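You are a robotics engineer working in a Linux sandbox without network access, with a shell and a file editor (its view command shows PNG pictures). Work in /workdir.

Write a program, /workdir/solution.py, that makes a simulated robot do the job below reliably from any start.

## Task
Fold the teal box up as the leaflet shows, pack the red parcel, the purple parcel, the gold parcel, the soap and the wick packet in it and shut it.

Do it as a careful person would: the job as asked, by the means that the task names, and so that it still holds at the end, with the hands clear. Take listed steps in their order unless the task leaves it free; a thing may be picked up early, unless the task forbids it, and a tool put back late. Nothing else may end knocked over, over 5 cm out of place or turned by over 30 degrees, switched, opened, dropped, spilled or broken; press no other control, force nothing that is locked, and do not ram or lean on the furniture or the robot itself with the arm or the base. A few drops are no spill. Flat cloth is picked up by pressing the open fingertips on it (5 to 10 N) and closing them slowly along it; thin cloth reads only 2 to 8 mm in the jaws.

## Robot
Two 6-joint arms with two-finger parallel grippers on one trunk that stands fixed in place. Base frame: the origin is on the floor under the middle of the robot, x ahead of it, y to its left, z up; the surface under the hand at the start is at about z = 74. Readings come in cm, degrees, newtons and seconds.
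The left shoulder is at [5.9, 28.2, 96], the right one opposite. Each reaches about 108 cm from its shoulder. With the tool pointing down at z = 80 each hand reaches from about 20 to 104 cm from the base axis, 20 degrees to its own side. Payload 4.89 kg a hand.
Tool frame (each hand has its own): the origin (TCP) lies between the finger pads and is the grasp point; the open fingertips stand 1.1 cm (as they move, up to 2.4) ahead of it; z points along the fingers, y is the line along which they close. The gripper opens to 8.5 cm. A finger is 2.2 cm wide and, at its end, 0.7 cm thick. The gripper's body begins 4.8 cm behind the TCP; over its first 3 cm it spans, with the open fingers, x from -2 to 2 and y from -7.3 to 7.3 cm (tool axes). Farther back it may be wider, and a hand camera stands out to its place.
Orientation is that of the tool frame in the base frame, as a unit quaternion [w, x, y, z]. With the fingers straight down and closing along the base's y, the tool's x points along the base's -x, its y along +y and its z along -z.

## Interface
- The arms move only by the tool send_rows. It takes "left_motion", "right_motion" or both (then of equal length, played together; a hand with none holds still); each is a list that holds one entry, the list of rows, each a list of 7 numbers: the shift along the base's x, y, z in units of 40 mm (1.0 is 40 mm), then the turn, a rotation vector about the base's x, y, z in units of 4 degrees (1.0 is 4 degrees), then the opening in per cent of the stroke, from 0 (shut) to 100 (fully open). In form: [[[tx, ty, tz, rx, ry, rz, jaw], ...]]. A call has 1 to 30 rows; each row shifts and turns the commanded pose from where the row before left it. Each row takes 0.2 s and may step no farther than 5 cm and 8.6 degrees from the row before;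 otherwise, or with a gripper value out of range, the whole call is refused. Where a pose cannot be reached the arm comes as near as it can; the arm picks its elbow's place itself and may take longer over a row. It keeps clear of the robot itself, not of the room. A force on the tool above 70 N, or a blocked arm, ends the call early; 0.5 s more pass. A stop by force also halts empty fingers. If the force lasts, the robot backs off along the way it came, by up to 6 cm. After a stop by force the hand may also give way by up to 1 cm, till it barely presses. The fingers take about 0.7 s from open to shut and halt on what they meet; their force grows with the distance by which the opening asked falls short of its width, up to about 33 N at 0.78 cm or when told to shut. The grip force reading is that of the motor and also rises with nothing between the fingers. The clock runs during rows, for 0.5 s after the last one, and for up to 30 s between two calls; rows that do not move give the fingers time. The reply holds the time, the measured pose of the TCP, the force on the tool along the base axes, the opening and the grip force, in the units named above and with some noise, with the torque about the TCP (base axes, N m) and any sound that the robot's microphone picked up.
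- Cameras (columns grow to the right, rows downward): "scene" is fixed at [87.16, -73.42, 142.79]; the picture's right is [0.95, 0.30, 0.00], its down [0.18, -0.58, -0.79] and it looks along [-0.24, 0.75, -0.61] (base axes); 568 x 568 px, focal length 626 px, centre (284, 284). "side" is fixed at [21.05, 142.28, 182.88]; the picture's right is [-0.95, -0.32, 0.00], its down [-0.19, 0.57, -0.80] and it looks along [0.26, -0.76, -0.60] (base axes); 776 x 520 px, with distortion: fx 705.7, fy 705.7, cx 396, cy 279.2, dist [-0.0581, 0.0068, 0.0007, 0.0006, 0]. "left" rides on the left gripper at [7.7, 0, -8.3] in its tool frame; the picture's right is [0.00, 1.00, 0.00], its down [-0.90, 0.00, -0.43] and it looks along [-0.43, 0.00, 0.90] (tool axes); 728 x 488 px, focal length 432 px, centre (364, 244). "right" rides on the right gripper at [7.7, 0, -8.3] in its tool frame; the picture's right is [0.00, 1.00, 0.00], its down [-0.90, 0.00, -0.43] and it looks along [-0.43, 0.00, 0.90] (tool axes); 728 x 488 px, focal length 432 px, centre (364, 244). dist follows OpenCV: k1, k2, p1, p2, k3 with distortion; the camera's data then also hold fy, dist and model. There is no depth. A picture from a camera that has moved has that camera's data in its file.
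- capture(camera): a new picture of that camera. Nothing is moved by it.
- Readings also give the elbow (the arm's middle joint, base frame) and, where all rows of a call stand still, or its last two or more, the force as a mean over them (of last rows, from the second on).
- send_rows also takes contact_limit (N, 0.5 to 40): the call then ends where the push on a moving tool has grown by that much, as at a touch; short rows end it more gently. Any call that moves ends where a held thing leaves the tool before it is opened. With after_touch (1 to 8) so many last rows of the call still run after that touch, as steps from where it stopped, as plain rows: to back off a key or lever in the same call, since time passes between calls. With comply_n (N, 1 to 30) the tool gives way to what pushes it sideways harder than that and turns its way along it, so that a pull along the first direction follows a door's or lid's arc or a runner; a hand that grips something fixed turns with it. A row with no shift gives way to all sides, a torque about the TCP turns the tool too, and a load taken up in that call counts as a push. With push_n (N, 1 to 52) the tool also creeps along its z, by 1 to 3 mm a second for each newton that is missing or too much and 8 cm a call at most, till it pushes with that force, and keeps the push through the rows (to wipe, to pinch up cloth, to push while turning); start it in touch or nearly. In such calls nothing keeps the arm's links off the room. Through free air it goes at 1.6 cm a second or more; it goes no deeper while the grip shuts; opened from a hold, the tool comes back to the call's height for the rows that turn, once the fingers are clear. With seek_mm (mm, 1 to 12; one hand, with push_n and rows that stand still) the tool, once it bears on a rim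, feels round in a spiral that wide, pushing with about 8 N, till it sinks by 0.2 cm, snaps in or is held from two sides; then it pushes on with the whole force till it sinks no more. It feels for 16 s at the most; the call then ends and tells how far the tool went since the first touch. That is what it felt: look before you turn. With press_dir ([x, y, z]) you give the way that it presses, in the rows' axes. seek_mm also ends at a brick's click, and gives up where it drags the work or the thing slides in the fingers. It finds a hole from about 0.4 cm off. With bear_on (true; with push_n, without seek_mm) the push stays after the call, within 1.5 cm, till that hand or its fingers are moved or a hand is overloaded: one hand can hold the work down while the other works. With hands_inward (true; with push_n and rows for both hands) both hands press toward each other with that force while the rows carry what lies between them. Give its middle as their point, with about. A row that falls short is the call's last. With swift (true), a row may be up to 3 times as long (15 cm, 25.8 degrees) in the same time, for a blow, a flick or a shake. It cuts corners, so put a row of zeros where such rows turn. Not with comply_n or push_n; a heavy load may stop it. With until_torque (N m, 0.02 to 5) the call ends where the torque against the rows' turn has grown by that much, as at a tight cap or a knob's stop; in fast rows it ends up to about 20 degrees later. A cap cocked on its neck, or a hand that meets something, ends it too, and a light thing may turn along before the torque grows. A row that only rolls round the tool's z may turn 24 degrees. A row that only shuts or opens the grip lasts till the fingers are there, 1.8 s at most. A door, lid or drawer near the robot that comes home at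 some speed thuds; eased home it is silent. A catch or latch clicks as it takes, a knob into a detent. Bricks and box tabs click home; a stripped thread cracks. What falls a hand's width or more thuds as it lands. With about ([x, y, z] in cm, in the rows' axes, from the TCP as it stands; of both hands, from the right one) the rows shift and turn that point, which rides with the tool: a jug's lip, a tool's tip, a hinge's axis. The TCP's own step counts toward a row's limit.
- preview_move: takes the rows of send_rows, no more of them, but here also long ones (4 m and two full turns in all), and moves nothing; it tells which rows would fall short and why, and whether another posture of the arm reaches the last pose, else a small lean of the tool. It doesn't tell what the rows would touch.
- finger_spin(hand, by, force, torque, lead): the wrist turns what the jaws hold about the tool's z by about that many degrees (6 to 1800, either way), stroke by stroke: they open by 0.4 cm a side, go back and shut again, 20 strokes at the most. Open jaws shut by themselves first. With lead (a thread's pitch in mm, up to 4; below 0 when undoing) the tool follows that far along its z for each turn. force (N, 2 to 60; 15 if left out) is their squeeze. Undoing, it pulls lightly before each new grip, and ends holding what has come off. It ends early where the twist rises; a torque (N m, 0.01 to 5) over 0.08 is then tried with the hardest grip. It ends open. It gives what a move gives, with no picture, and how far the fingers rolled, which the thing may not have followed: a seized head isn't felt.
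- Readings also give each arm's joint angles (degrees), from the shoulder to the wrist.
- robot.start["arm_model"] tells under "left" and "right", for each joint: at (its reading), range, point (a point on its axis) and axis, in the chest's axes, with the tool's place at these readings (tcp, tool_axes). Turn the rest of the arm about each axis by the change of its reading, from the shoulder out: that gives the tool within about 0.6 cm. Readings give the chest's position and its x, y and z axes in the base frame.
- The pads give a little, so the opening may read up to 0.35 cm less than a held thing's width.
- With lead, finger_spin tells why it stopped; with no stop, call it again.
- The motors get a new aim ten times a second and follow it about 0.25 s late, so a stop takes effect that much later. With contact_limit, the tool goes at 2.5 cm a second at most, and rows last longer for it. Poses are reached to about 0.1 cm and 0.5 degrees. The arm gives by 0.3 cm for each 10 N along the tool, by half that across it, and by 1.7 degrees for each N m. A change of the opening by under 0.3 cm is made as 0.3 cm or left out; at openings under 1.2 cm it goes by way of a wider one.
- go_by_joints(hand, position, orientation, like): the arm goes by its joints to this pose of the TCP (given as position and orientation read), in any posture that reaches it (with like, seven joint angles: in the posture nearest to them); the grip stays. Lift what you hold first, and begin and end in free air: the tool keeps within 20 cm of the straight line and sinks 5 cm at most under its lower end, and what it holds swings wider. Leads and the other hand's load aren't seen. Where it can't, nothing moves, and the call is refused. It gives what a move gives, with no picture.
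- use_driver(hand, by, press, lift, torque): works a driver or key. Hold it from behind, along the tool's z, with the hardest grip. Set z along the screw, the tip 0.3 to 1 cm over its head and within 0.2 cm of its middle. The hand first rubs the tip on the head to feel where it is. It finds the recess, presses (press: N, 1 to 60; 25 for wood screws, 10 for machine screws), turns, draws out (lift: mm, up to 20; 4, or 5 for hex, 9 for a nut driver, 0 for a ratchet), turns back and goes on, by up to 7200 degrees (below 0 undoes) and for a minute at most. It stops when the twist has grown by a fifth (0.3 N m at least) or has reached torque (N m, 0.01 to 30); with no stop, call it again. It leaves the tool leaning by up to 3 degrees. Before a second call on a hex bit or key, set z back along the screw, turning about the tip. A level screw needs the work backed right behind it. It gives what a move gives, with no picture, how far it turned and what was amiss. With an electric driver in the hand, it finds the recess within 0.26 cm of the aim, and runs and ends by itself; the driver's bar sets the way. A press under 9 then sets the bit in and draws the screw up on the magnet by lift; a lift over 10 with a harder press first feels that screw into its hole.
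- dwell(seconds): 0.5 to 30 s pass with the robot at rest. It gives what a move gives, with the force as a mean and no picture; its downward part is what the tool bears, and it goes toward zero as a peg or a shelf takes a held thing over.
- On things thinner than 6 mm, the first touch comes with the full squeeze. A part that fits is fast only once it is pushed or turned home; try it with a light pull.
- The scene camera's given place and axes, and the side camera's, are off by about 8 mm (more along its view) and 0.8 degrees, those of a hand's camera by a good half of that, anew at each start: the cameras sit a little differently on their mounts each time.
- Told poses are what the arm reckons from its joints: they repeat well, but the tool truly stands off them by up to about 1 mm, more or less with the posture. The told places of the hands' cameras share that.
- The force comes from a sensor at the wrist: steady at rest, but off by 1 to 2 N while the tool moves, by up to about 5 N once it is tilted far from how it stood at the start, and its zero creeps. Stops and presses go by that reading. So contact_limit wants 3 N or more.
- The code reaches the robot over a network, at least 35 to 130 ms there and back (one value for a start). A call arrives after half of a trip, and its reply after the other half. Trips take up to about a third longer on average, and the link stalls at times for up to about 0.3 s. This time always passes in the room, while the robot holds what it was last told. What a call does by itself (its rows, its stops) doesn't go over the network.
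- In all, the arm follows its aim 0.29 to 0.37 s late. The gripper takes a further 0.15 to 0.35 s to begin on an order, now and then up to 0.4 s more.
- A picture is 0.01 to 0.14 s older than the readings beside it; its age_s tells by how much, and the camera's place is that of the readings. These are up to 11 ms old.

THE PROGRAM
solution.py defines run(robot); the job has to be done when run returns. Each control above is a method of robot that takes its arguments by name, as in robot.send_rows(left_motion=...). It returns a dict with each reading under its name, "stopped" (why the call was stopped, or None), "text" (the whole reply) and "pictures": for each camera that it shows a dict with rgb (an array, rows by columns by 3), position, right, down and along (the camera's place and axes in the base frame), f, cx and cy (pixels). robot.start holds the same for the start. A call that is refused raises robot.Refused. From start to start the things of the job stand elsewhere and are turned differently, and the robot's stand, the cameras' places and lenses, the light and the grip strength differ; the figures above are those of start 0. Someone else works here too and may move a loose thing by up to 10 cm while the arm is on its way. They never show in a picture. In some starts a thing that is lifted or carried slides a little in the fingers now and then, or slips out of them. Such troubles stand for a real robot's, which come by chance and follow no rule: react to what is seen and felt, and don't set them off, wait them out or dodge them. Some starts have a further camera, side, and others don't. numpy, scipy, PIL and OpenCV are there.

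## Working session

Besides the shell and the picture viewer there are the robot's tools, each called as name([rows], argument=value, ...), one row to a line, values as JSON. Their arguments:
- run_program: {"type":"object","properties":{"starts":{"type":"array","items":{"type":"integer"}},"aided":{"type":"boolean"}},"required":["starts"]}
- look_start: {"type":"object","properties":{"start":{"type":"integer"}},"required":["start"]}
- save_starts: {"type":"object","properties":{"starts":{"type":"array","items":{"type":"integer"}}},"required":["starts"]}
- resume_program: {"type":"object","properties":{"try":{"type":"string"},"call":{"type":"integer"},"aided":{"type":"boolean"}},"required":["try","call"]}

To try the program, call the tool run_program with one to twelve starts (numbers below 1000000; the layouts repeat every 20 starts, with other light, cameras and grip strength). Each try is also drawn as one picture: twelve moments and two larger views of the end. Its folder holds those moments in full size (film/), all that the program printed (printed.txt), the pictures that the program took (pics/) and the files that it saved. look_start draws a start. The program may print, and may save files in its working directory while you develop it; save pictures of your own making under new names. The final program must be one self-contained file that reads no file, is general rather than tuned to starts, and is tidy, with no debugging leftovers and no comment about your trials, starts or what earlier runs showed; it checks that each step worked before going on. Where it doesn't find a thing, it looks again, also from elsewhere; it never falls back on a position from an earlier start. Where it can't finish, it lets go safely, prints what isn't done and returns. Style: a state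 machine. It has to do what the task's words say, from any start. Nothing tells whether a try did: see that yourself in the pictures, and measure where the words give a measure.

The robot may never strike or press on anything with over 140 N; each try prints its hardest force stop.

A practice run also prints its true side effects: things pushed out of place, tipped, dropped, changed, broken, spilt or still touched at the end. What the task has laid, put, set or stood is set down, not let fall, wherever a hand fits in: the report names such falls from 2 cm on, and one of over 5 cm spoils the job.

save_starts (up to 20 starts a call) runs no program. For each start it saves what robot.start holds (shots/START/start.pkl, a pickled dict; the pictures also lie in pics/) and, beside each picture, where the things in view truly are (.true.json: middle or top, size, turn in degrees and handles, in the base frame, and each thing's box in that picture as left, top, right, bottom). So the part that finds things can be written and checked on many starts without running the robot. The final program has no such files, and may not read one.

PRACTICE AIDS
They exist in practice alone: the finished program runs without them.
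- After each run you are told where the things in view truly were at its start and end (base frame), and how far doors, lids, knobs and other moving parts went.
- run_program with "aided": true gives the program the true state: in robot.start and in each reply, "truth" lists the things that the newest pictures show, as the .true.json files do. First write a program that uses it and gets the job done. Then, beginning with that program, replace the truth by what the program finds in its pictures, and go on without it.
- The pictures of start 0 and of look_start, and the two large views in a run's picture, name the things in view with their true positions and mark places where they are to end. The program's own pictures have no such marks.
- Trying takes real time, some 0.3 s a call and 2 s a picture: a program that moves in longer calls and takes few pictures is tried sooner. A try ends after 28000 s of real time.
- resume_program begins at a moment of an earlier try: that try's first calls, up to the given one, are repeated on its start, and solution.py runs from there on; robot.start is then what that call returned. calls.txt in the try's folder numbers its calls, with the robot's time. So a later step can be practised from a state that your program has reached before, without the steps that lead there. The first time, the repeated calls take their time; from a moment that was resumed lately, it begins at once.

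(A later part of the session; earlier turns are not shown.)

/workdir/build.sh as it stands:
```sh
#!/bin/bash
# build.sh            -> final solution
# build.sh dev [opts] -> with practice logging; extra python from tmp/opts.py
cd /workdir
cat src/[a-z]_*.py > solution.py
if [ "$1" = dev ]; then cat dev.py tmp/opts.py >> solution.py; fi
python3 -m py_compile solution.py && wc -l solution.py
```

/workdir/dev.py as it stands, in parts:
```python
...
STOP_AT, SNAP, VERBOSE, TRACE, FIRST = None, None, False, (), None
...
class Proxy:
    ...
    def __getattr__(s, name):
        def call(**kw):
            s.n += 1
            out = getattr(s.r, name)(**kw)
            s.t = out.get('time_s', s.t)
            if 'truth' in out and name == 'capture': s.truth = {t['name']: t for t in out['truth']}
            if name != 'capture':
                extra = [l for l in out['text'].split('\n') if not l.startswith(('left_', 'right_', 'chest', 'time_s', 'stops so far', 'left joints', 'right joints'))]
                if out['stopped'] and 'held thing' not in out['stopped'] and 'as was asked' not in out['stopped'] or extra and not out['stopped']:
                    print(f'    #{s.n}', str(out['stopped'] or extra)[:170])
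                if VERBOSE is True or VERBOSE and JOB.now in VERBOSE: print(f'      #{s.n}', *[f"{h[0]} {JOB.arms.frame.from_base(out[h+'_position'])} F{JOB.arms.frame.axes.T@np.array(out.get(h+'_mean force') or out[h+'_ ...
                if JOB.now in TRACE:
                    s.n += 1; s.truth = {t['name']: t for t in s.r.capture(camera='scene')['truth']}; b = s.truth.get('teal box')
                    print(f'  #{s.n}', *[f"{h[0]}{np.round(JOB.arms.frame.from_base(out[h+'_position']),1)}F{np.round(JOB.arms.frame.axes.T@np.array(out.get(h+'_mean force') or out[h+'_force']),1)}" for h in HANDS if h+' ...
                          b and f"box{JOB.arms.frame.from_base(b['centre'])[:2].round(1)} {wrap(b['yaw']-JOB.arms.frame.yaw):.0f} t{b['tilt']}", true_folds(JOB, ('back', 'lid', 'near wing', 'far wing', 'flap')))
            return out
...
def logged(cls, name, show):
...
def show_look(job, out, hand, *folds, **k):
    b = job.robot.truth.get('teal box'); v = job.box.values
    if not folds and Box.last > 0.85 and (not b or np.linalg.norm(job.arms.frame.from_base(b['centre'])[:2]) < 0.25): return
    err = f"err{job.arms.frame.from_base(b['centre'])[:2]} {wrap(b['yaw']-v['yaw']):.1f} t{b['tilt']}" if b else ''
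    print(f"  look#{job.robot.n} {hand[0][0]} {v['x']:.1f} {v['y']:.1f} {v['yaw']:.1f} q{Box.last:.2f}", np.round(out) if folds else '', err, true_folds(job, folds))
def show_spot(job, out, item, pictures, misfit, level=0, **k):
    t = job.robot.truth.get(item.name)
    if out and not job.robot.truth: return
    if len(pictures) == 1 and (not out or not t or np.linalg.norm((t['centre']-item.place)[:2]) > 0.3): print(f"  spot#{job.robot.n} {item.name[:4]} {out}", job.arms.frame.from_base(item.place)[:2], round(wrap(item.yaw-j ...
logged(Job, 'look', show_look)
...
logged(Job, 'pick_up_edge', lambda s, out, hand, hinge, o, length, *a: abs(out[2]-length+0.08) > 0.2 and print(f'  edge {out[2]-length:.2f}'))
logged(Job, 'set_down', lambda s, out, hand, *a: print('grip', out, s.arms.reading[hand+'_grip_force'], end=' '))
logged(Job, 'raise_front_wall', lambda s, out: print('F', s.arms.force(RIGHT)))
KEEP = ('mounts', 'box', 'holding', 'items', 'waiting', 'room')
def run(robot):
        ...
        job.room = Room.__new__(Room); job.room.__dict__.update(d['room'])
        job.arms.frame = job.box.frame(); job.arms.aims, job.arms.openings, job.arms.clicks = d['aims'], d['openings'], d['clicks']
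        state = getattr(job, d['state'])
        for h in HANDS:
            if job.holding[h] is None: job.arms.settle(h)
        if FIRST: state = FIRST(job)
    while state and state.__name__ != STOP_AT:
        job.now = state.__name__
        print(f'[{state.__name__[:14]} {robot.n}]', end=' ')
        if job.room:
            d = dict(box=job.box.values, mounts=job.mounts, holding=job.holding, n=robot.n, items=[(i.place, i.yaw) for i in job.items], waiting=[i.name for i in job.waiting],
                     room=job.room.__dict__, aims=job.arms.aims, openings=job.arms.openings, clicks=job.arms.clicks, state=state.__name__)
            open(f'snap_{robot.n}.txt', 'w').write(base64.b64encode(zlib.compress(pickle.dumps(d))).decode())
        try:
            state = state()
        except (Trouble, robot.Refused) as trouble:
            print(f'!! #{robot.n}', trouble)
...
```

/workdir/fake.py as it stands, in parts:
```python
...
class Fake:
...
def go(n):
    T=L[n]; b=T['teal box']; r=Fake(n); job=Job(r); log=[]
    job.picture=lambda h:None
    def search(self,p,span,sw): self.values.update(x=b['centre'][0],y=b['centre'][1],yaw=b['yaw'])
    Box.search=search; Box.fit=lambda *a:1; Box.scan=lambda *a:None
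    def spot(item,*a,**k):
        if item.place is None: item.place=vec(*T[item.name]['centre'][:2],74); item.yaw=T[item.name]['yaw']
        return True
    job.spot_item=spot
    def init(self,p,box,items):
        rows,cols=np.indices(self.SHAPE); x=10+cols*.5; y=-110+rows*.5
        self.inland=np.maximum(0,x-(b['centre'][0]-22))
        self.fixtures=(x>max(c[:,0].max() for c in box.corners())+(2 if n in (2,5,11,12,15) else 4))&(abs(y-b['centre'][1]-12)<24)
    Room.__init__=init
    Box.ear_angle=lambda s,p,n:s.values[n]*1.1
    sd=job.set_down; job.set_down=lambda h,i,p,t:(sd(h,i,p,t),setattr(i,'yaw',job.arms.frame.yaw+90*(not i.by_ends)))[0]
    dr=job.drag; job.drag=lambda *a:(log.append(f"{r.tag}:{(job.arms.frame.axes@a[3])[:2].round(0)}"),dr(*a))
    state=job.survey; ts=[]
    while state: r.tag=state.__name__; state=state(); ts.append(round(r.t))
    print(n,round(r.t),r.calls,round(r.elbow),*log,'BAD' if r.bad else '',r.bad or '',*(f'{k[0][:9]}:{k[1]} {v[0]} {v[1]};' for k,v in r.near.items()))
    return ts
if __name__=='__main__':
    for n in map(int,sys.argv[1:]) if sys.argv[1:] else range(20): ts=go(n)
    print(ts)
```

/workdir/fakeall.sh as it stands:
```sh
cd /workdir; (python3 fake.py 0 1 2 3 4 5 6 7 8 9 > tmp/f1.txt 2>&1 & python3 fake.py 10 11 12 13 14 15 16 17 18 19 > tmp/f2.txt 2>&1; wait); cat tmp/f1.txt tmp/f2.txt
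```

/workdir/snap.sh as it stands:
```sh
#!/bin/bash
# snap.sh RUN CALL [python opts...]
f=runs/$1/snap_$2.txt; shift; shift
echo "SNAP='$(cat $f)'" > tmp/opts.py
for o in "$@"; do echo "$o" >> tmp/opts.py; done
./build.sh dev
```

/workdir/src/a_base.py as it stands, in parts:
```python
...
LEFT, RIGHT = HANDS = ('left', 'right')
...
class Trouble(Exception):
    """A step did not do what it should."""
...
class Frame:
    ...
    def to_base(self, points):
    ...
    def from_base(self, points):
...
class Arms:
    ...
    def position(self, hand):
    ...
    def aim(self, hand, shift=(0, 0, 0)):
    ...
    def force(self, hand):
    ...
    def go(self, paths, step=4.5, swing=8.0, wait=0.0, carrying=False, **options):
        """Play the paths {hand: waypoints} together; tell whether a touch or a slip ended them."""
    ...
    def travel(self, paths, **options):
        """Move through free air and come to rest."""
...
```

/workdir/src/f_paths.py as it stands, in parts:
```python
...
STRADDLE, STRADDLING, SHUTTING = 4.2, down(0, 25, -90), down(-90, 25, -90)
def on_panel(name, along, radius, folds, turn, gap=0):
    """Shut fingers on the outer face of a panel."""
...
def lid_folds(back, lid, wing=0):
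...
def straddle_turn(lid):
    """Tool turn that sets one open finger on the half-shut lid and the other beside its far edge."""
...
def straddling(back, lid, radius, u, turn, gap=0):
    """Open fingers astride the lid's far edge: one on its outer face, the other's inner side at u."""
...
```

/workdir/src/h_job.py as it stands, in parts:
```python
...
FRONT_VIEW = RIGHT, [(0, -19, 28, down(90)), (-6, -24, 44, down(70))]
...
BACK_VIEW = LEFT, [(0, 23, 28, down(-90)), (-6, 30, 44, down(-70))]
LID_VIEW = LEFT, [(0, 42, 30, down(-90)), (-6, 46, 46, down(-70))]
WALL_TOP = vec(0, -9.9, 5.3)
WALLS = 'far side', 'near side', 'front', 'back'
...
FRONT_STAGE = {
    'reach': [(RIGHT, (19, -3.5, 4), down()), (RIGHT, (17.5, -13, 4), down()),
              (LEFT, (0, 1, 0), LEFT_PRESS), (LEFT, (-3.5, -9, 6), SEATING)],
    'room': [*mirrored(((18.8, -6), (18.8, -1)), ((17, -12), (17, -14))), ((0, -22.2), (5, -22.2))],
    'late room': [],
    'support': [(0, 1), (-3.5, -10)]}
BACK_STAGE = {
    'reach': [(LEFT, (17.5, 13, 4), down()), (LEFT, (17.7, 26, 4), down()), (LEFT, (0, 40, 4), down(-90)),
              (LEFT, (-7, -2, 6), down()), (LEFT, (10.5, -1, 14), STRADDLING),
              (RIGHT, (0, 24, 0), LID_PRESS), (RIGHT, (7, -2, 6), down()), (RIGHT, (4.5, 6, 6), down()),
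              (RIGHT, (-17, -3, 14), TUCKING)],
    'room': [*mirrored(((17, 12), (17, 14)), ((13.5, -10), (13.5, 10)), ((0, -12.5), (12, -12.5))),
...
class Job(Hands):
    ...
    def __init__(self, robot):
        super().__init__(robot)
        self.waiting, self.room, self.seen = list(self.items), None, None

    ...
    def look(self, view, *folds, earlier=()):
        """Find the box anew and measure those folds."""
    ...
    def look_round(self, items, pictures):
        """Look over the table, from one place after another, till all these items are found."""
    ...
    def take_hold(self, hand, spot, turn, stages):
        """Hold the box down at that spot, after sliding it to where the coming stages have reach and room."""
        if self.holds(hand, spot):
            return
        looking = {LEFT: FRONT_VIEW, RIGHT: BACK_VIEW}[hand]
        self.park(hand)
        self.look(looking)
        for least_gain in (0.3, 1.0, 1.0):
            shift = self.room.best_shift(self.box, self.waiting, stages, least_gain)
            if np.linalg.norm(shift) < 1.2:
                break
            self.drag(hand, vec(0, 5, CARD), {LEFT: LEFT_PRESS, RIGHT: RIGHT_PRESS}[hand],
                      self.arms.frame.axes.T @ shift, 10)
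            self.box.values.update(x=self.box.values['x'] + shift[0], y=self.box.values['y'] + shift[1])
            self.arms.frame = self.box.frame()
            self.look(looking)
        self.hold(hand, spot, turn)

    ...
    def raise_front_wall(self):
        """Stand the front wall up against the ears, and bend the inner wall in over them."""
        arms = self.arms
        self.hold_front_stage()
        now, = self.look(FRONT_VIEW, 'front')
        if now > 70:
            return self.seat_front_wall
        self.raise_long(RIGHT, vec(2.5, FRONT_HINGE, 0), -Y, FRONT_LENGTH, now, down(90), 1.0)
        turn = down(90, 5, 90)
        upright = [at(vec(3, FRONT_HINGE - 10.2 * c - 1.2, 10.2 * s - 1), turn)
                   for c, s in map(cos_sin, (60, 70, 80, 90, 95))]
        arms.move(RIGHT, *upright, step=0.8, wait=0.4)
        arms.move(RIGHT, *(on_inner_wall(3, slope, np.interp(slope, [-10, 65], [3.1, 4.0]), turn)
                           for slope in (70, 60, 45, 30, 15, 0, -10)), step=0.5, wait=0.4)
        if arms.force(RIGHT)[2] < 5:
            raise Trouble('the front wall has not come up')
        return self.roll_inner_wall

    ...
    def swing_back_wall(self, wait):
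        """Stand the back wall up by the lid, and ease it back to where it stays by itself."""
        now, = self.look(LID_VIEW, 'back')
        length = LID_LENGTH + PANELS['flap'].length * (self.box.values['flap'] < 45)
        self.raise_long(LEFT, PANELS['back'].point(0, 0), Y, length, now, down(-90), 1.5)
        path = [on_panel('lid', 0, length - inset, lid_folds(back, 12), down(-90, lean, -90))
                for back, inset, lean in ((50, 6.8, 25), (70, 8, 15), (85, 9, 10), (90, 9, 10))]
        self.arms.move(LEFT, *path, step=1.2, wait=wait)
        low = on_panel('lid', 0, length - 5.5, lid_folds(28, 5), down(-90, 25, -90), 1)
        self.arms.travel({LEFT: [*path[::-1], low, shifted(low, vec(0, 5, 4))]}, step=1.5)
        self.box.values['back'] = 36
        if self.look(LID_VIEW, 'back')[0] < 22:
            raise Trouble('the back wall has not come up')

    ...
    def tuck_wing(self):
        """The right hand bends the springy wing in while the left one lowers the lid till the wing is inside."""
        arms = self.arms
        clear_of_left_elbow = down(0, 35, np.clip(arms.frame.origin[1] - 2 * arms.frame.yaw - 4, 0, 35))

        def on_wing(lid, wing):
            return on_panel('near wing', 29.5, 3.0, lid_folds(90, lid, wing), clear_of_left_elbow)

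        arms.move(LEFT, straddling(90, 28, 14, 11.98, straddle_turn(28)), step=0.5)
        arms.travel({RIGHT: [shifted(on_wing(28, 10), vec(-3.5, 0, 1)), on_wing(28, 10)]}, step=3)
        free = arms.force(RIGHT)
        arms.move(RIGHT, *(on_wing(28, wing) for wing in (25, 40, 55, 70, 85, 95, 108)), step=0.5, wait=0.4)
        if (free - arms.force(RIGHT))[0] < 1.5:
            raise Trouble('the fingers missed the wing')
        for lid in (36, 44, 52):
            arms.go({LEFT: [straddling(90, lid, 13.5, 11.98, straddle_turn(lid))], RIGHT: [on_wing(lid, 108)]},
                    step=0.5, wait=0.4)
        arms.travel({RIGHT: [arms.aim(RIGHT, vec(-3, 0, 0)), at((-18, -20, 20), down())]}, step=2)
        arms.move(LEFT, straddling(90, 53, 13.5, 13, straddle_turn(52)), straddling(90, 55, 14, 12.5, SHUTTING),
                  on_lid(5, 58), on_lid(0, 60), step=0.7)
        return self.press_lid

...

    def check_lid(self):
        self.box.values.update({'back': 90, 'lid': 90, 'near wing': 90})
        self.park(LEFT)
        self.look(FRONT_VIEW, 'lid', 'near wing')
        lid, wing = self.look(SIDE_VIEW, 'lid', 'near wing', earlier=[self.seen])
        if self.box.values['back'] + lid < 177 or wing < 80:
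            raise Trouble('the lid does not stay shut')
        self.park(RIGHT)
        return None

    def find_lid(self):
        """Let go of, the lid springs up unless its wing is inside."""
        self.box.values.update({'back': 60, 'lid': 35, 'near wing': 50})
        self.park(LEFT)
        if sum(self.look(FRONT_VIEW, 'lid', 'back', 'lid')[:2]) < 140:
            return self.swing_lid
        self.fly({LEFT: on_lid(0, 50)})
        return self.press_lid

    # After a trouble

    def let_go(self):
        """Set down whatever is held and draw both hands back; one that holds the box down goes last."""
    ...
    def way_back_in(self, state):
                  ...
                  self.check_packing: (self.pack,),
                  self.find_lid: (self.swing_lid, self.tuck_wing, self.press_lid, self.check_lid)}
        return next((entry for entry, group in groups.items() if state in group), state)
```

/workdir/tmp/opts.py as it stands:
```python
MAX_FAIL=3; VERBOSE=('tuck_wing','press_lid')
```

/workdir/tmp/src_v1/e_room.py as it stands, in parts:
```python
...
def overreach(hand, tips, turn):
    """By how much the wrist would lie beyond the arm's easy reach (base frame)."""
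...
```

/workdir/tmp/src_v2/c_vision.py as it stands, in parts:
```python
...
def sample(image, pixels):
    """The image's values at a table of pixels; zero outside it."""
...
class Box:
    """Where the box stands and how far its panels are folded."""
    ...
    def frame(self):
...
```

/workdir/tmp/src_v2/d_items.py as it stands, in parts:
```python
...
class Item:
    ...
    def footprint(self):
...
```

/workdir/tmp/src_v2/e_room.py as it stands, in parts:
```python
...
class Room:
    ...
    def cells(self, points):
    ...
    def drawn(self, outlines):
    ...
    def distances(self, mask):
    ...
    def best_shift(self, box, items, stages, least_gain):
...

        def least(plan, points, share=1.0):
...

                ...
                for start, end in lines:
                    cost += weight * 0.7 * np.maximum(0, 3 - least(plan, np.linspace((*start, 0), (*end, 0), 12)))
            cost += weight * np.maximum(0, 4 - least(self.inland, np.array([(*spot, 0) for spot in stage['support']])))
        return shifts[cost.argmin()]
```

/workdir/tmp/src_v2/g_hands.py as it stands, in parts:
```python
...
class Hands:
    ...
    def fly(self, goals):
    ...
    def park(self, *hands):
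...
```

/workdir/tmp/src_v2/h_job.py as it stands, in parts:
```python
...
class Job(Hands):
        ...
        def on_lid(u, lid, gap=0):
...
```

View /workdir/runs/060_start102/film.png

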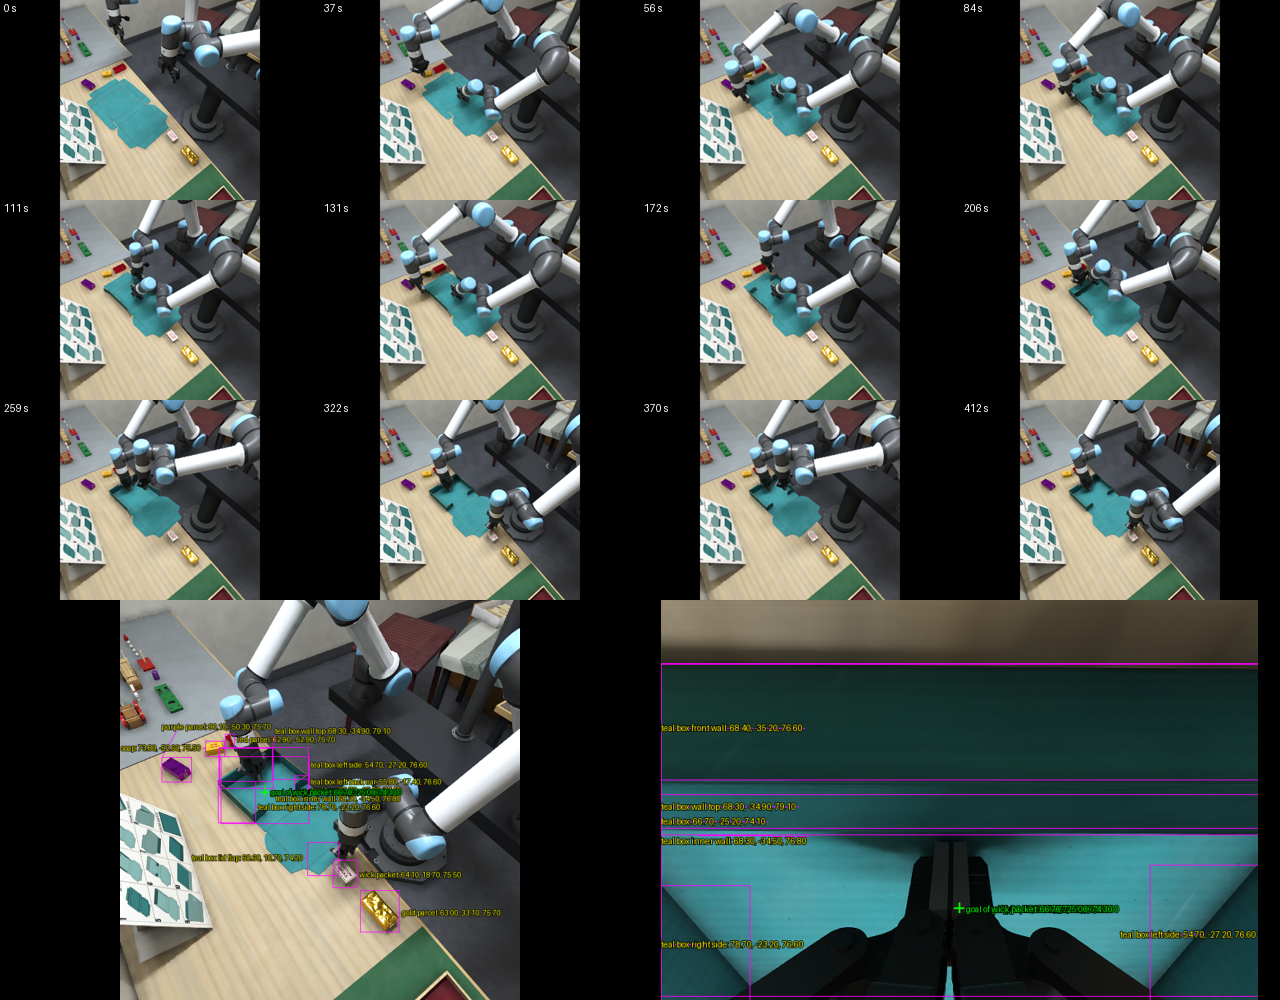

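```bash
cd /workdir; ./snap.sh 060_start119 284 "TRACE=('tuck_wing','press_lid')" "MAX_FAIL=1; DWELL=1; STOP_AT='check_lid'"
```

```text
1505 solution.py
```

resume_program(try="060_start119", call=284, aided=true)

```text
start 119: the program ran to its end; ended at 766 s after 27 calls; force stops 0; side effects: none; picture: runs/061_start119/film.png
truly, at the start (base frame, cm): teal box middle [64.3, -18.1, 74.1], turned 20.0 degrees; red parcel middle [68.3, -50.5, 75.7], turned 88.0 degrees; teal box inside top [64.2, -18.0, 74.3], turned 20.0 degrees; purple parcel middle [88.1, -40.0, 75.7], turned -105.0 degrees; gold parcel middle [60.8, 34.9, 75.7], turned -156.0 degrees; soap middle [60.8, -51.3, 75.5], turned 92.0 degrees; wick packet middle [49.5, 33.3, 75.5], turned -38.0 degrees; teal box right lid wing middle [68.5, 10.1, 74.1], turned to 0.0 degrees (shut 90.0, open 0.0); teal box lid middle [55.8, 5.1, 74.1], turned to 0.0 degrees (shut 90.0, open 0.0); teal box left front ear middle [54.9, -35.1, 74.1], turned to 0.0 degrees (shut 90.0, open 0.0); teal box right back ear middle [73.7, -1.3, 74.1], turned to 0.0 degrees (shut 90.0, open 0.0); teal box back wall middle [60.0, -6.3, 74.1], turned to -0.0 degrees (shut 90.0, open 0.0); teal box lid flap middle [51.8, 16.1, 74.1], turned to 0.0 degrees (shut 90.0, open 0.0); teal box left side middle [50.6, -23.1, 74.1], turned to 0.0 degrees (shut 90.0, open 0.0); teal box front wall middle [68.6, -30.0, 74.1], turned to -0.0 degrees (shut 90.0, open 0.0); teal box wall top middle [69.6, -32.6, 74.1], turned to -0.0 degrees (shut 90.0, open 0.0)
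truly, at the end (base frame, cm): teal box middle [67.3, -19.6, 74.1], turned 18.0 degrees; red parcel middle [74.5, -19.4, 76.0], turned 108.0 degrees; teal box inside top [67.2, -19.5, 74.3], turned 18.0 degrees; purple parcel middle [67.8, -21.7, 76.0], turned -72.0 degrees; soap middle [69.6, -12.4, 75.8], turned 19.0 degrees; wick packet middle [61.1, -15.2, 75.8], turned 18.0 degrees; teal box lid middle [67.1, -19.2, 78.7], turned to 91.2 degrees (shut 90.0, open 0.0); teal box wall top middle [70.4, -29.0, 79.1], turned to 82.9 degrees (shut 90.0, open 0.0); teal box lid flap middle [70.0, -27.9, 76.5], turned to 102.6 degrees (shut 90.0, open 0.0); teal box inner wall middle [70.3, -28.6, 76.7], turned to 96.2 degrees (shut 90.0, open 0.0); teal box front wall middle [70.5, -29.3, 76.6], turned to 89.5 degrees (shut 90.0, open 0.0); teal box right lid wing middle [78.0, -15.9, 76.8], turned to 100.9 degrees (shut 90.0, open 0.0); teal box left lid wing middle [56.0, -23.2, 76.8], turned to 87.8 degrees (shut 90.0, open 0.0); teal box back wall middle [64.1, -10.0, 76.6], turned to 90.7 degrees (shut 90.0, open 0.0); teal box left side middle [55.7, -23.5, 76.6], turned to 89.6 degrees (shut 90.0, open 0.0); teal box left front ear middle [61.6, -31.9, 76.6], turned to 89.6 degrees (shut 90.0, open 0.0)
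truly, parts that move: teal box right lid wing turns from 90 (shut) to 0 (open) degrees: 0 at the start, 0 to 171.2 on the way, 100.9 at the end; teal box lid turns from 90 (shut) to 0 (open) degrees: 0 at the start, -2.7 to 91.2 on the way, 91.2 at the end; teal box left front ear turns from 90 (shut) to 0 (open) degrees: 0 at the start, -54 to 150.3 on the way, 89.6 at the end; teal box right back ear turns from 90 (shut) to 0 (open) degrees: 0 at the start, -27.5 to 163 on the way, 96.3 at the end; teal box back wall turns from 90 (shut) to 0 (open) degrees: -0 at the start, -0.4 to 90.7 on the way, 90.7 at the end; teal box lid flap turns from 90 (shut) to 0 (open) degrees: 0 at the start, 0 to 172 on the way, 102.6 at the end; teal box left side turns from 90 (shut) to 0 (open) degrees: 0 at the start, 0 to 153.2 on the way, 89.6 at the end; teal box front wall turns from 90 (shut) to 0 (open) degrees: -0 at the start, -0 to 90.5 on the way, 89.5 at the end
[tuck_wing 284]   #286 l[11.   3.9 20.3]F[ 1.7  1.8 -0.4] box[-0.1 -0.2] -1 t0 fwing=101 nwing=42 flap=103 lid=26 back=91
  #288 r[-16.4   4.   20. ]F[ 1.7 -0.5  0.1] box[-0.1 -0.2] -1 t0 fwing=101 nwing=41 flap=103 lid=26 back=91
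  #290 r[-13.7   0.5  18.3]F[-6.4  0.4  2.8] box[ 0.6 -0.5] 2 t0 fwing=101 nwing=88 flap=103 lid=27
  #292 l[11.4  2.2 19. ]F[8.2 1.2 0.5] r[-13.6  -1.   16.9]F[-5.6  0.2  3.4] box[ 0.6 -0.4] 2 t0 fwing=101 nwing=88 flap=103 lid=34
  #294 l[11.8  0.4 17.8]F[ 7.4  1.7 -0. ] r[-13.6  -2.3  15.2]F[-3.9 -0.1  3.6] box[ 0.5 -0.6] 1 t0 fwing=101 nwing=88 flap=103 lid=42
  #296 l[12.2 -1.3 16.5]F[7.8 1.3 1.4] r[-13.6  -3.3  13.4]F[-4.4 -0.8  3.6] box[ 0.5 -0.8] 0 t0 fwing=101 nwing=91 flap=103 lid=49
  #298 r[-17.2 -11.7  17.9]F[0.7 0.1 0.3] box[ 0.2 -0.9] 0 t0 fwing=101 nwing=86 flap=103 lid=49
  #300 r[-18.  -20.   22.4]F[-0.5  0.3 -0.5] box[ 0.2 -0.9] 0 t0 fwing=101 flap=103 lid=49
  #302 l[-0.  -0.9 14.4]F[2.2 0.6 0.4] box[ 0.  -1.2] -2 t0 fwing=101 nwing=87 flap=103 lid=57 back=91
[press_lid 302]   #304 l[ 0.  -2.9  7.5]F[1.6 2.1 4.4] box[ 0.  -1.2] -2 t0 fwing=101 nwing=88 flap=103 lid=91 back=91
  #306 l[ 0.  -2.9  7.4]F[1.8 1.8 3.8] box[ 0.  -1.2] -2 t0 fwing=101 nwing=88 flap=103 lid=91 back=91
  #308 l[-0.1 -2.9 10.8]F[ 2.   0.3 -0.8] box[ 0.  -1.2] -2 t0 fwing=101 nwing=88 flap=103 lid=91 back=91
  #310 box[ 0.  -1.2] -2 t0 fwing=101 nwing=88 flap=103 lid=91 back=91
END t766 fwing=101 nwing=88 flap=103 lid=91 back=91 top=83 inner=96
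```

```bash
cd /workdir && python3 - <<'EOF'
p='src/h_job.py'; s=open(p).read()
def rep(a,b):
    global s
    assert s.count(a)==1,(s.count(a),a)
    s=s.replace(a,b)
rep('''        def on_wing(lid, wing):
            return on_panel('near wing', 29.5, 3.0, lid_folds(90, lid, wing), clear_of_left_elbow)
''','''        def on_wing(lid, wing, push=0):
            return on_panel('near wing', 29.5, 3.0, lid_folds(90, lid, wing), clear_of_left_elbow, -push)

        def goes_freely(lid, push):
            arms.go({LEFT: [straddling(90, lid, 13.5, 11.98, straddle_turn(lid))], RIGHT: [on_wing(lid, 108, push)]},
                    step=0.5, wait=0.4)
            return arms.force(LEFT)[2] < 7
''')
rep('''        for lid in (36, 44, 52):
            arms.go({LEFT: [straddling(90, lid, 13.5, 11.98, straddle_turn(lid))], RIGHT: [on_wing(lid, 108)]},
                    step=0.5, wait=0.4)
''','''        if not any(all(goes_freely(lid, push) for lid in (36, 44, 51, 57)) for push in PUSHES):
            raise Trouble('the wing does not go in')
''')
rep('''straddling(90, 53, 13.5, 13, straddle_turn(52)), straddling(90, 55, 14, 12.5, SHUTTING),
                  on_lid(5, 58), on_lid(0, 60), step=0.7)''','''straddling(90, 58, 13.5, 13, straddle_turn(57)), straddling(90, 60, 14, 12.5, SHUTTING),
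                  on_lid(5, 63), on_lid(0, 65), step=0.7)''')
rep("WALL_TOP = ","PUSHES = 0.4, 0.8, 1.2\nWALL_TOP = ")
open(p,'w').write(s)
EOF
./snap.sh 060_start119 284 "TRACE=('tuck_wing','press_lid')" "MAX_FAIL=1; DWELL=30; PUSHES=(1.1,)"
```

```text
1510 solution.py
```

resume_program(try="060_start119", call=284, aided=true)

```text
start 119: the program ran to its end; ended at 815 s after 34 calls; force stops 0; side effects: none; picture: runs/062_start119/film.png
truly, at the start (base frame, cm): teal box middle [64.3, -18.1, 74.1], turned 20.0 degrees; red parcel middle [68.3, -50.5, 75.7], turned 88.0 degrees; teal box inside top [64.2, -18.0, 74.3], turned 20.0 degrees; purple parcel middle [88.1, -40.0, 75.7], turned -105.0 degrees; gold parcel middle [60.8, 34.9, 75.7], turned -156.0 degrees; soap middle [60.8, -51.3, 75.5], turned 92.0 degrees; wick packet middle [49.5, 33.3, 75.5], turned -38.0 degrees; teal box right lid wing middle [68.5, 10.1, 74.1], turned to 0.0 degrees (shut 90.0, open 0.0); teal box lid middle [55.8, 5.1, 74.1], turned to 0.0 degrees (shut 90.0, open 0.0); teal box left front ear middle [54.9, -35.1, 74.1], turned to 0.0 degrees (shut 90.0, open 0.0); teal box right back ear middle [73.7, -1.3, 74.1], turned to 0.0 degrees (shut 90.0, open 0.0); teal box back wall middle [60.0, -6.3, 74.1], turned to -0.0 degrees (shut 90.0, open 0.0); teal box lid flap middle [51.8, 16.1, 74.1], turned to 0.0 degrees (shut 90.0, open 0.0); teal box left side middle [50.6, -23.1, 74.1], turned to 0.0 degrees (shut 90.0, open 0.0); teal box front wall middle [68.6, -30.0, 74.1], turned to -0.0 degrees (shut 90.0, open 0.0); teal box wall top middle [69.6, -32.6, 74.1], turned to -0.0 degrees (shut 90.0, open 0.0)
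truly, at the end (base frame, cm): teal box middle [67.4, -19.4, 74.1], turned 17.0 degrees; red parcel middle [74.7, -19.4, 76.0], turned 107.0 degrees; teal box inside top [67.3, -19.3, 74.3], turned 17.0 degrees; purple parcel middle [68.0, -21.6, 76.0], turned -73.0 degrees; gold parcel middle [61.2, -23.5, 76.0], turned -73.0 degrees; soap middle [69.9, -12.2, 75.8], turned 17.0 degrees; wick packet middle [61.3, -14.9, 75.8], turned 17.0 degrees; teal box wall top middle [70.2, -28.9, 79.1], turned to 82.9 degrees (shut 90.0, open 0.0); teal box front wall middle [70.3, -29.2, 76.6], turned to 89.5 degrees (shut 90.0, open 0.0); teal box inner wall middle [70.1, -28.5, 76.7], turned to 96.2 degrees (shut 90.0, open 0.0); teal box lid flap middle [69.9, -27.7, 76.4], turned to 102.6 degrees (shut 90.0, open 0.0); teal box right front ear middle [79.1, -26.2, 76.6], turned to 89.6 degrees (shut 90.0, open 0.0); teal box lid middle [67.2, -19.0, 78.7], turned to 91.3 degrees (shut 90.0, open 0.0); teal box left lid wing middle [56.1, -22.7, 76.8], turned to 87.8 degrees (shut 90.0, open 0.0); teal box left side middle [55.7, -23.0, 76.6], turned to 89.7 degrees (shut 90.0, open 0.0); teal box right lid wing middle [78.2, -16.0, 76.8], turned to 100.9 degrees (shut 90.0, open 0.0)
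truly, parts that move: teal box right lid wing turns from 90 (shut) to 0 (open) degrees: 0 at the start, 0 to 101 on the way, 100.9 at the end; teal box lid turns from 90 (shut) to 0 (open) degrees: 0 at the start, 0 to 91.3 on the way, 91.3 at the end; teal box left front ear turns from 90 (shut) to 0 (open) degrees: 0 at the start, 0 to 89.6 on the way, 89.6 at the end; teal box right back ear turns from 90 (shut) to 0 (open) degrees: 0 at the start, 0 to 96.3 on the way, 96.3 at the end; teal box back wall turns from 90 (shut) to 0 (open) degrees: -0 at the start, -0 to 90.7 on the way, 90.7 at the end; teal box lid flap turns from 90 (shut) to 0 (open) degrees: 0 at the start, 0 to 102.9 on the way, 102.6 at the end; teal box left side turns from 90 (shut) to 0 (open) degrees: 0 at the start, 0 to 90 on the way, 89.7 at the end; teal box front wall turns from 90 (shut) to 0 (open) degrees: -0 at the start, -0 to 89.5 on the way, 89.5 at the end
[tuck_wing 284]   #286 l[10.9  3.9 20.3]F[ 2.   1.6 -1. ] box[ 0.  -0.2] -1 t0 fwing=101 nwing=42 flap=103 lid=26 back=91
  #288 r[-16.4   3.9  20. ]F[ 1.6 -0.5  0.1] box[ 0.  -0.2] -1 t0 fwing=101 nwing=41 flap=103 lid=26 back=91
  #290 r[-13.7   0.5  18.4]F[-6.2  0.6  2.8] box[ 0.6 -0.5] 1 t0 fwing=101 nwing=88 flap=103 lid=27 back=91
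  #292 l[11.4  2.2 19.1]F[8.5 0.7 2. ] r[-12.7  -0.7  17.1]F[-8.5 -1.3  2.6] box[ 0.6 -0.5] 1 t0 fwing=101 nwing=112 flap=103 lid=34
  #294 l[11.8  0.4 17.9]F[7.5 1.5 2.8] r[-12.6  -2.   15.5]F[-4.5  0.1  1.7] box[ 0.6 -0.6] 0 t0 fwing=101 nwing=111 flap=103 lid=40
  #296 l[12.1 -1.1 16.8]F[7.4 1.5 4. ] r[-12.6  -3.   13.8]F[-3.6 -0.3  0.5] box[ 0.5 -0.8] -1 t0 fwing=101 nwing=112 flap=103 lid=47
  #298 l[12.5 -2.2 15.7]F[5.8 1.1 4.2] r[-12.5  -3.5  12.4]F[-2.9 -1.2  0.7] box[ 0.4 -0.9] -2 t0 fwing=101 nwing=113 flap=103 lid=53
  #300 r[-18.  -20.   22.5]F[-0.5 -0.4 -0.2] box[ 0.3 -0.9] -2 t0 fwing=101 flap=103 lid=54
  #302 l[13.2 -2.2 15.2]F[ 2.2  2.  -0.1] box[ 0.4 -0.8] -2 t0 fwing=101 flap=103 lid=55
  #304 l[ 0.  -1.5 13.3]F[3.1 1.2 0.6] box[ 0.2 -1. ] -3 t0 fwing=101 nwing=88 flap=103 lid=62 back=91
[press_lid 304]   #306 l[ 0.1 -2.9  7.4]F[2.  1.7 1.5] box[ 0.2 -1. ] -3 t0 fwing=101 nwing=88 flap=103 lid=91 back=91
  #308 l[ 0.1 -2.9  7.4]F[1.9 1.5 1.1] box[ 0.2 -1. ] -3 t0 fwing=101 nwing=88 flap=103 lid=91 back=91
  #310 l[ 0.  -2.9 10.8]F[ 2.2  0.4 -1.2] box[ 0.2 -1. ] -3 t0 fwing=101 nwing=88 flap=103 lid=91 back=91
[check_lid 310]   look#313 r 67.3 -19.3 16.9 q1.00 [90. 90.] err[ 0.04 -0.1 ] 0.1 t0 nwing=88 lid=91
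  look#315 r 67.3 -19.3 16.7 q0.99 [94. 90.] err[ 0.06 -0.09] 0.3 t0 nwing=88 lid=91
END t815 nwing=88 flap=103 lid=91 top=83 inner=96
```

```bash
cd /workdir && python3 - <<'EOF'
p='src/h_job.py'; s=open(p).read()
def rep(a,b):
    global s
    assert s.count(a)==1,(s.count(a),a)
    s=s.replace(a,b)
rep("PUSHES = 0.4, 0.8, 1.2\n","")
rep("in PUSHES)","in (0.4, 0.8, 1.1))")
rep("arms.force(LEFT)[2] < 7","arms.force(LEFT)[2] < 10")
i=s.index('    def find_lid'); j=s.index('    # After a trouble')
s=s[:i]+'''    def find_lid(self):
        """A lid that is still low has its wing inside, and can be pressed again."""
        self.box.values.update(back=90, lid=10)
        self.park(LEFT)
        if self.look(FRONT_VIEW, 'lid')[0] < 50:
            raise Trouble('the lid has sprung open')
        self.fly({LEFT: on_lid(0, 50)})
        return self.press_lid

'''+s[j:]
rep('''                  self.find_lid: (self.swing_lid, self.tuck_wing, self.press_lid, self.check_lid)}''',
'''                  self.bring_lid_up: (self.swing_lid, self.tuck_wing),
                  self.find_lid: (self.press_lid, self.check_lid)}''')
rep('''        now, = self.look(LID_VIEW, 'back')
''','''        self.box.values['lid'] = 0
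        now, = self.look(LID_VIEW, 'back')
''')
rep("self.waiting, self.room, self.seen = list(self.items), None, None","self.waiting, self.room, self.seen, self.shaken = list(self.items), None, None, False")
rep('''        looking = {LEFT: FRONT_VIEW, RIGHT: BACK_VIEW}[hand]
''','''        if self.shaken:
            self.look_round(self.waiting, [])
            self.shaken = False
        looking = {LEFT: FRONT_VIEW, RIGHT: BACK_VIEW}[hand]
''')
rep('''        arms = self.arms
        for hand in sorted(''','''        arms, self.shaken = self.arms, True
        for hand in sorted(''')
open(p,'w').write(s)
p='src/e_room.py'; s=open(p).read()
rep('''                    cost += weight * 0.7 * np.maximum(0, 3 - least(plan, np.linspace((*start, 0), (*end, 0), 12)))
''','''                    lack = np.maximum(0, 3 - least(plan, np.linspace((*start, 0), (*end, 0), 12)))
                    cost += weight * 0.7 * (lack + lack ** 3)
''')
open(p,'w').write(s)
s=open('fake.py').read()
rep("    state=job.survey; ts=[]\n","""    state=job.survey; ts=[]
    hd=job.hold
    def hold(hand,spot,*a,**k):
        st={1:FRONT_STAGE,-3:BACK_STAGE}.get(spot[1])
        if st:
            cl=job.room.distances(job.room.fixtures|job.room.drawn([i.footprint() for i in job.waiting])); f=job.box.frame()
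            d=[float(sample(cl,job.room.cells(f.to_base(np.linspace((*a0,0),(*a1,0),12)))[None]).min()) for a0,a1 in st['room']]
            ov=max(float(overreach(h,f.to_base(p),f.axes@t)) for h,p,t in st['reach'])
            log.append(f'room{np.argmin(d)}={min(d):.1f} ov{ov:.1f}')
        hd(hand,spot,*a,**k)
    job.hold=hold
""")
open('fake.py','w').write(s)
EOF
bash fakeall.sh
```

```text
0 693 246 152 fold_sides:[-4. -1.] room4=3.2 ov-1.1 room5=8.5 ov-12.7   raise_bac:251 152 l; bring_lid:362 152 l;
1 690 240 133 room0=2.5 ov-3.8 room0=4.6 ov-6.8  
2 714 252 152 fold_sides:[-12.  -2.] fold_sides:[-2. -0.] room4=2.3 ov-1.9 room6=2.8 ov0.1   tuck_wing:401 152 r;
3 691 246 146 fold_sides:[-2.  1.] room4=4.5 ov-9.2 room6=3.5 ov-0.4  
4 694 246 142 fold_sides:[-3.  2.] room4=4.1 ov-4.8 room6=4.6 ov-0.2  
5 704 246 139 fold_sides:[-10.   4.] room4=6.6 ov-13.6 room6=8.9 ov-0.2  
6 699 246 147 fold_sides:[-1.  2.] room4=3.5 ov-12.0 room0=7.2 ov-11.1  
7 699 246 152 fold_sides:[-0.  2.] room4=2.9 ov-11.0 room6=3.5 ov-14.2   tuck_wing:401 152 r;
8 679 240 133 room0=3.4 ov-1.1 room6=2.4 ov-5.4  
9 692 240 144 room0=3.2 ov-4.5 room0=6.8 ov-12.4  
[10, 93, 140, 163, 188, 198, 263, 298, 319, 344, 347, 371, 379, 401, 409, 433, 441, 465, 473, 563, 615, 641, 665, 677, 692]
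10 688 246 135 fold_sides:[-6. -3.] room4=5.4 ov-0.3 room6=10.2 ov-8.6  
11 705 246 121 fold_sides:[-4. -1.] room4=2.8 ov0.0 room6=6.2 ov-0.8  
12 686 246 134 fold_sides:[-2. -1.] room0=3.2 ov0.0 room0=6.5 ov-7.4  
13 681 240 133 room4=2.1 ov-2.2 room0=6.4 ov-3.3  
14 683 240 144 room0=3.4 ov-6.6 room0=8.0 ov-6.0  
15 699 246 142 room4=3.7 ov-8.7 fold_back_ears:[-3. -4.] room5=7.4 ov1.3  
16 700 246 149 fold_sides:[-1.  2.] room4=4.0 ov-10.8 room0=6.9 ov-0.6  
17 693 240 142 room4=2.6 ov-4.4 room0=7.1 ov-12.5  
18 685 240 152 room2=4.3 ov-6.7 room2=9.2 ov-18.1   bring_lid:362 152 l;
19 691 246 146 room2=4.4 ov-7.1 fold_back_ears:[ 2. -0.] room2=7.1 ov-5.1   fold_back:231 3.7 w2/w2;
[11, 94, 141, 164, 189, 200, 274, 309, 330, 354, 357, 376, 380, 403, 411, 433, 441, 463, 471, 562, 614, 640, 664, 676, 691]
```

```bash
cd /workdir && python3 - <<'EOF'
p='src/h_job.py'; s=open(p).read()
def rep(a,b):
    global s
    assert s.count(a)==1,(s.count(a),a)
    s=s.replace(a,b)
rep('''    def check_lid(self):
''','''    def check_lid(self):
        """The left hand rises high before it leaves, in case the lid comes up after it."""
        self.arms.travel({LEFT: [self.arms.aim(LEFT, Z * (31 - self.arms.position(LEFT)[2]))]}, step=2)
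''')
i=s.index('    def find_lid'); j=s.index('    # After a trouble')
s=s[:i]+'''    def return_to_lid(self):
        """A lid that is still low has its wing inside, and can be pressed again."""
        if self.box.values['lid'] < 50:
            raise Trouble('the lid has sprung open')
        self.park(RIGHT)
        self.fly({LEFT: on_lid(0, 50)})
        return self.press_lid

'''+s[j:]
rep('''                  self.find_lid: (self.press_lid, self.check_lid)}''','''                  self.check_lid: (self.press_lid,),
                  self.return_to_lid: (self.check_lid,)}''')
open(p,'w').write(s)
EOF
bash fakeall.sh | cut -c1-150 | grep -v '^\[' | grep ';\|BAD\|rror'; echo "MAX_FAIL=3" > tmp/opts.py; python3 - <<'EOF'
s=open('/workdir/dev.py').read()
s=s.replace("logged(Job, 'raise_front_wall', lambda s, out: print('F', s.arms.force(RIGHT)))","logged(Job, 'raise_front_wall', lambda s, out: print('F', s.arms.force(RIGHT)[2].round(1), end=' '))\nQUIET = True")
s=s.replace("    if not folds and Box.last > 0.85 and","    if QUIET and b and Box.last > 0.72 and np.linalg.norm(job.arms.frame.from_base(b['centre'])[:2]) < 0.45: return folds and print(np.round(out).astype(int), end='')\n    if not folds and Box.last > 0.85 and")
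s=s.replace("        print(f'[{state.__name__[:14]} {robot.n}]', end=' ')","        if state.__name__ != 'check_packing': print(f\"<{''.join(w[:2] for w in state.__name__.split('_'))}{robot.n}>\", end='')")
s=s.replace("print('grip', out, s.arms.reading[hand+'_grip_force'], end=' ')","print('g' if out else 'BLOCKED', s.arms.reading[hand+'_grip_force'], end='')")
s=s.replace("if len(pictures) == 1 and (not out or not t or np.linalg.norm((t['centre']-item.place)[:2]) > 0.3)","if len(pictures) == 1 and (not out or not t or np.linalg.norm((t['centre']-item.place)[:2]) > 0.5)")
s=s.replace("if JOB.now in TRACE:","if JOB.now == 'tuck_wing' and 'left_motion' in kw and 'right_motion' in kw: print(f\"z{JOB.arms.force(LEFT)[2] * 0 + (JOB.arms.frame.axes.T@np.array(out.get('left_mean force') or out['left_force']))[2]:.0f}\", end='')\n                if JOB.now in TRACE:")
open('/workdir/dev.py','w').write(s)
EOF
./build.sh dev
```

```text
0 696 247 152 fold_sides:[-4. -1.] room4=3.2 ov-1.1 room5=8.5 ov-12.7   raise_bac:251 152 l; bring_lid:362 152 l;
2 718 253 152 fold_sides:[-12.  -2.] fold_sides:[-2. -0.] room4=2.3 ov-1.9 room6=2.8 ov0.1   tuck_wing:401 152 r;
7 702 247 152 fold_sides:[-0.  2.] room4=2.9 ov-11.0 room6=3.5 ov-14.2   tuck_wing:401 152 r;
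18 688 241 152 room2=4.3 ov-6.7 room2=9.2 ov-18.1   bring_lid:362 152 l;
19 694 247 146 room2=4.4 ov-7.1 fold_back_ears:[ 2. -0.] room2=7.1 ov-5.1   fold_back:231 3.7 w2/w2;
1518 solution.py
```

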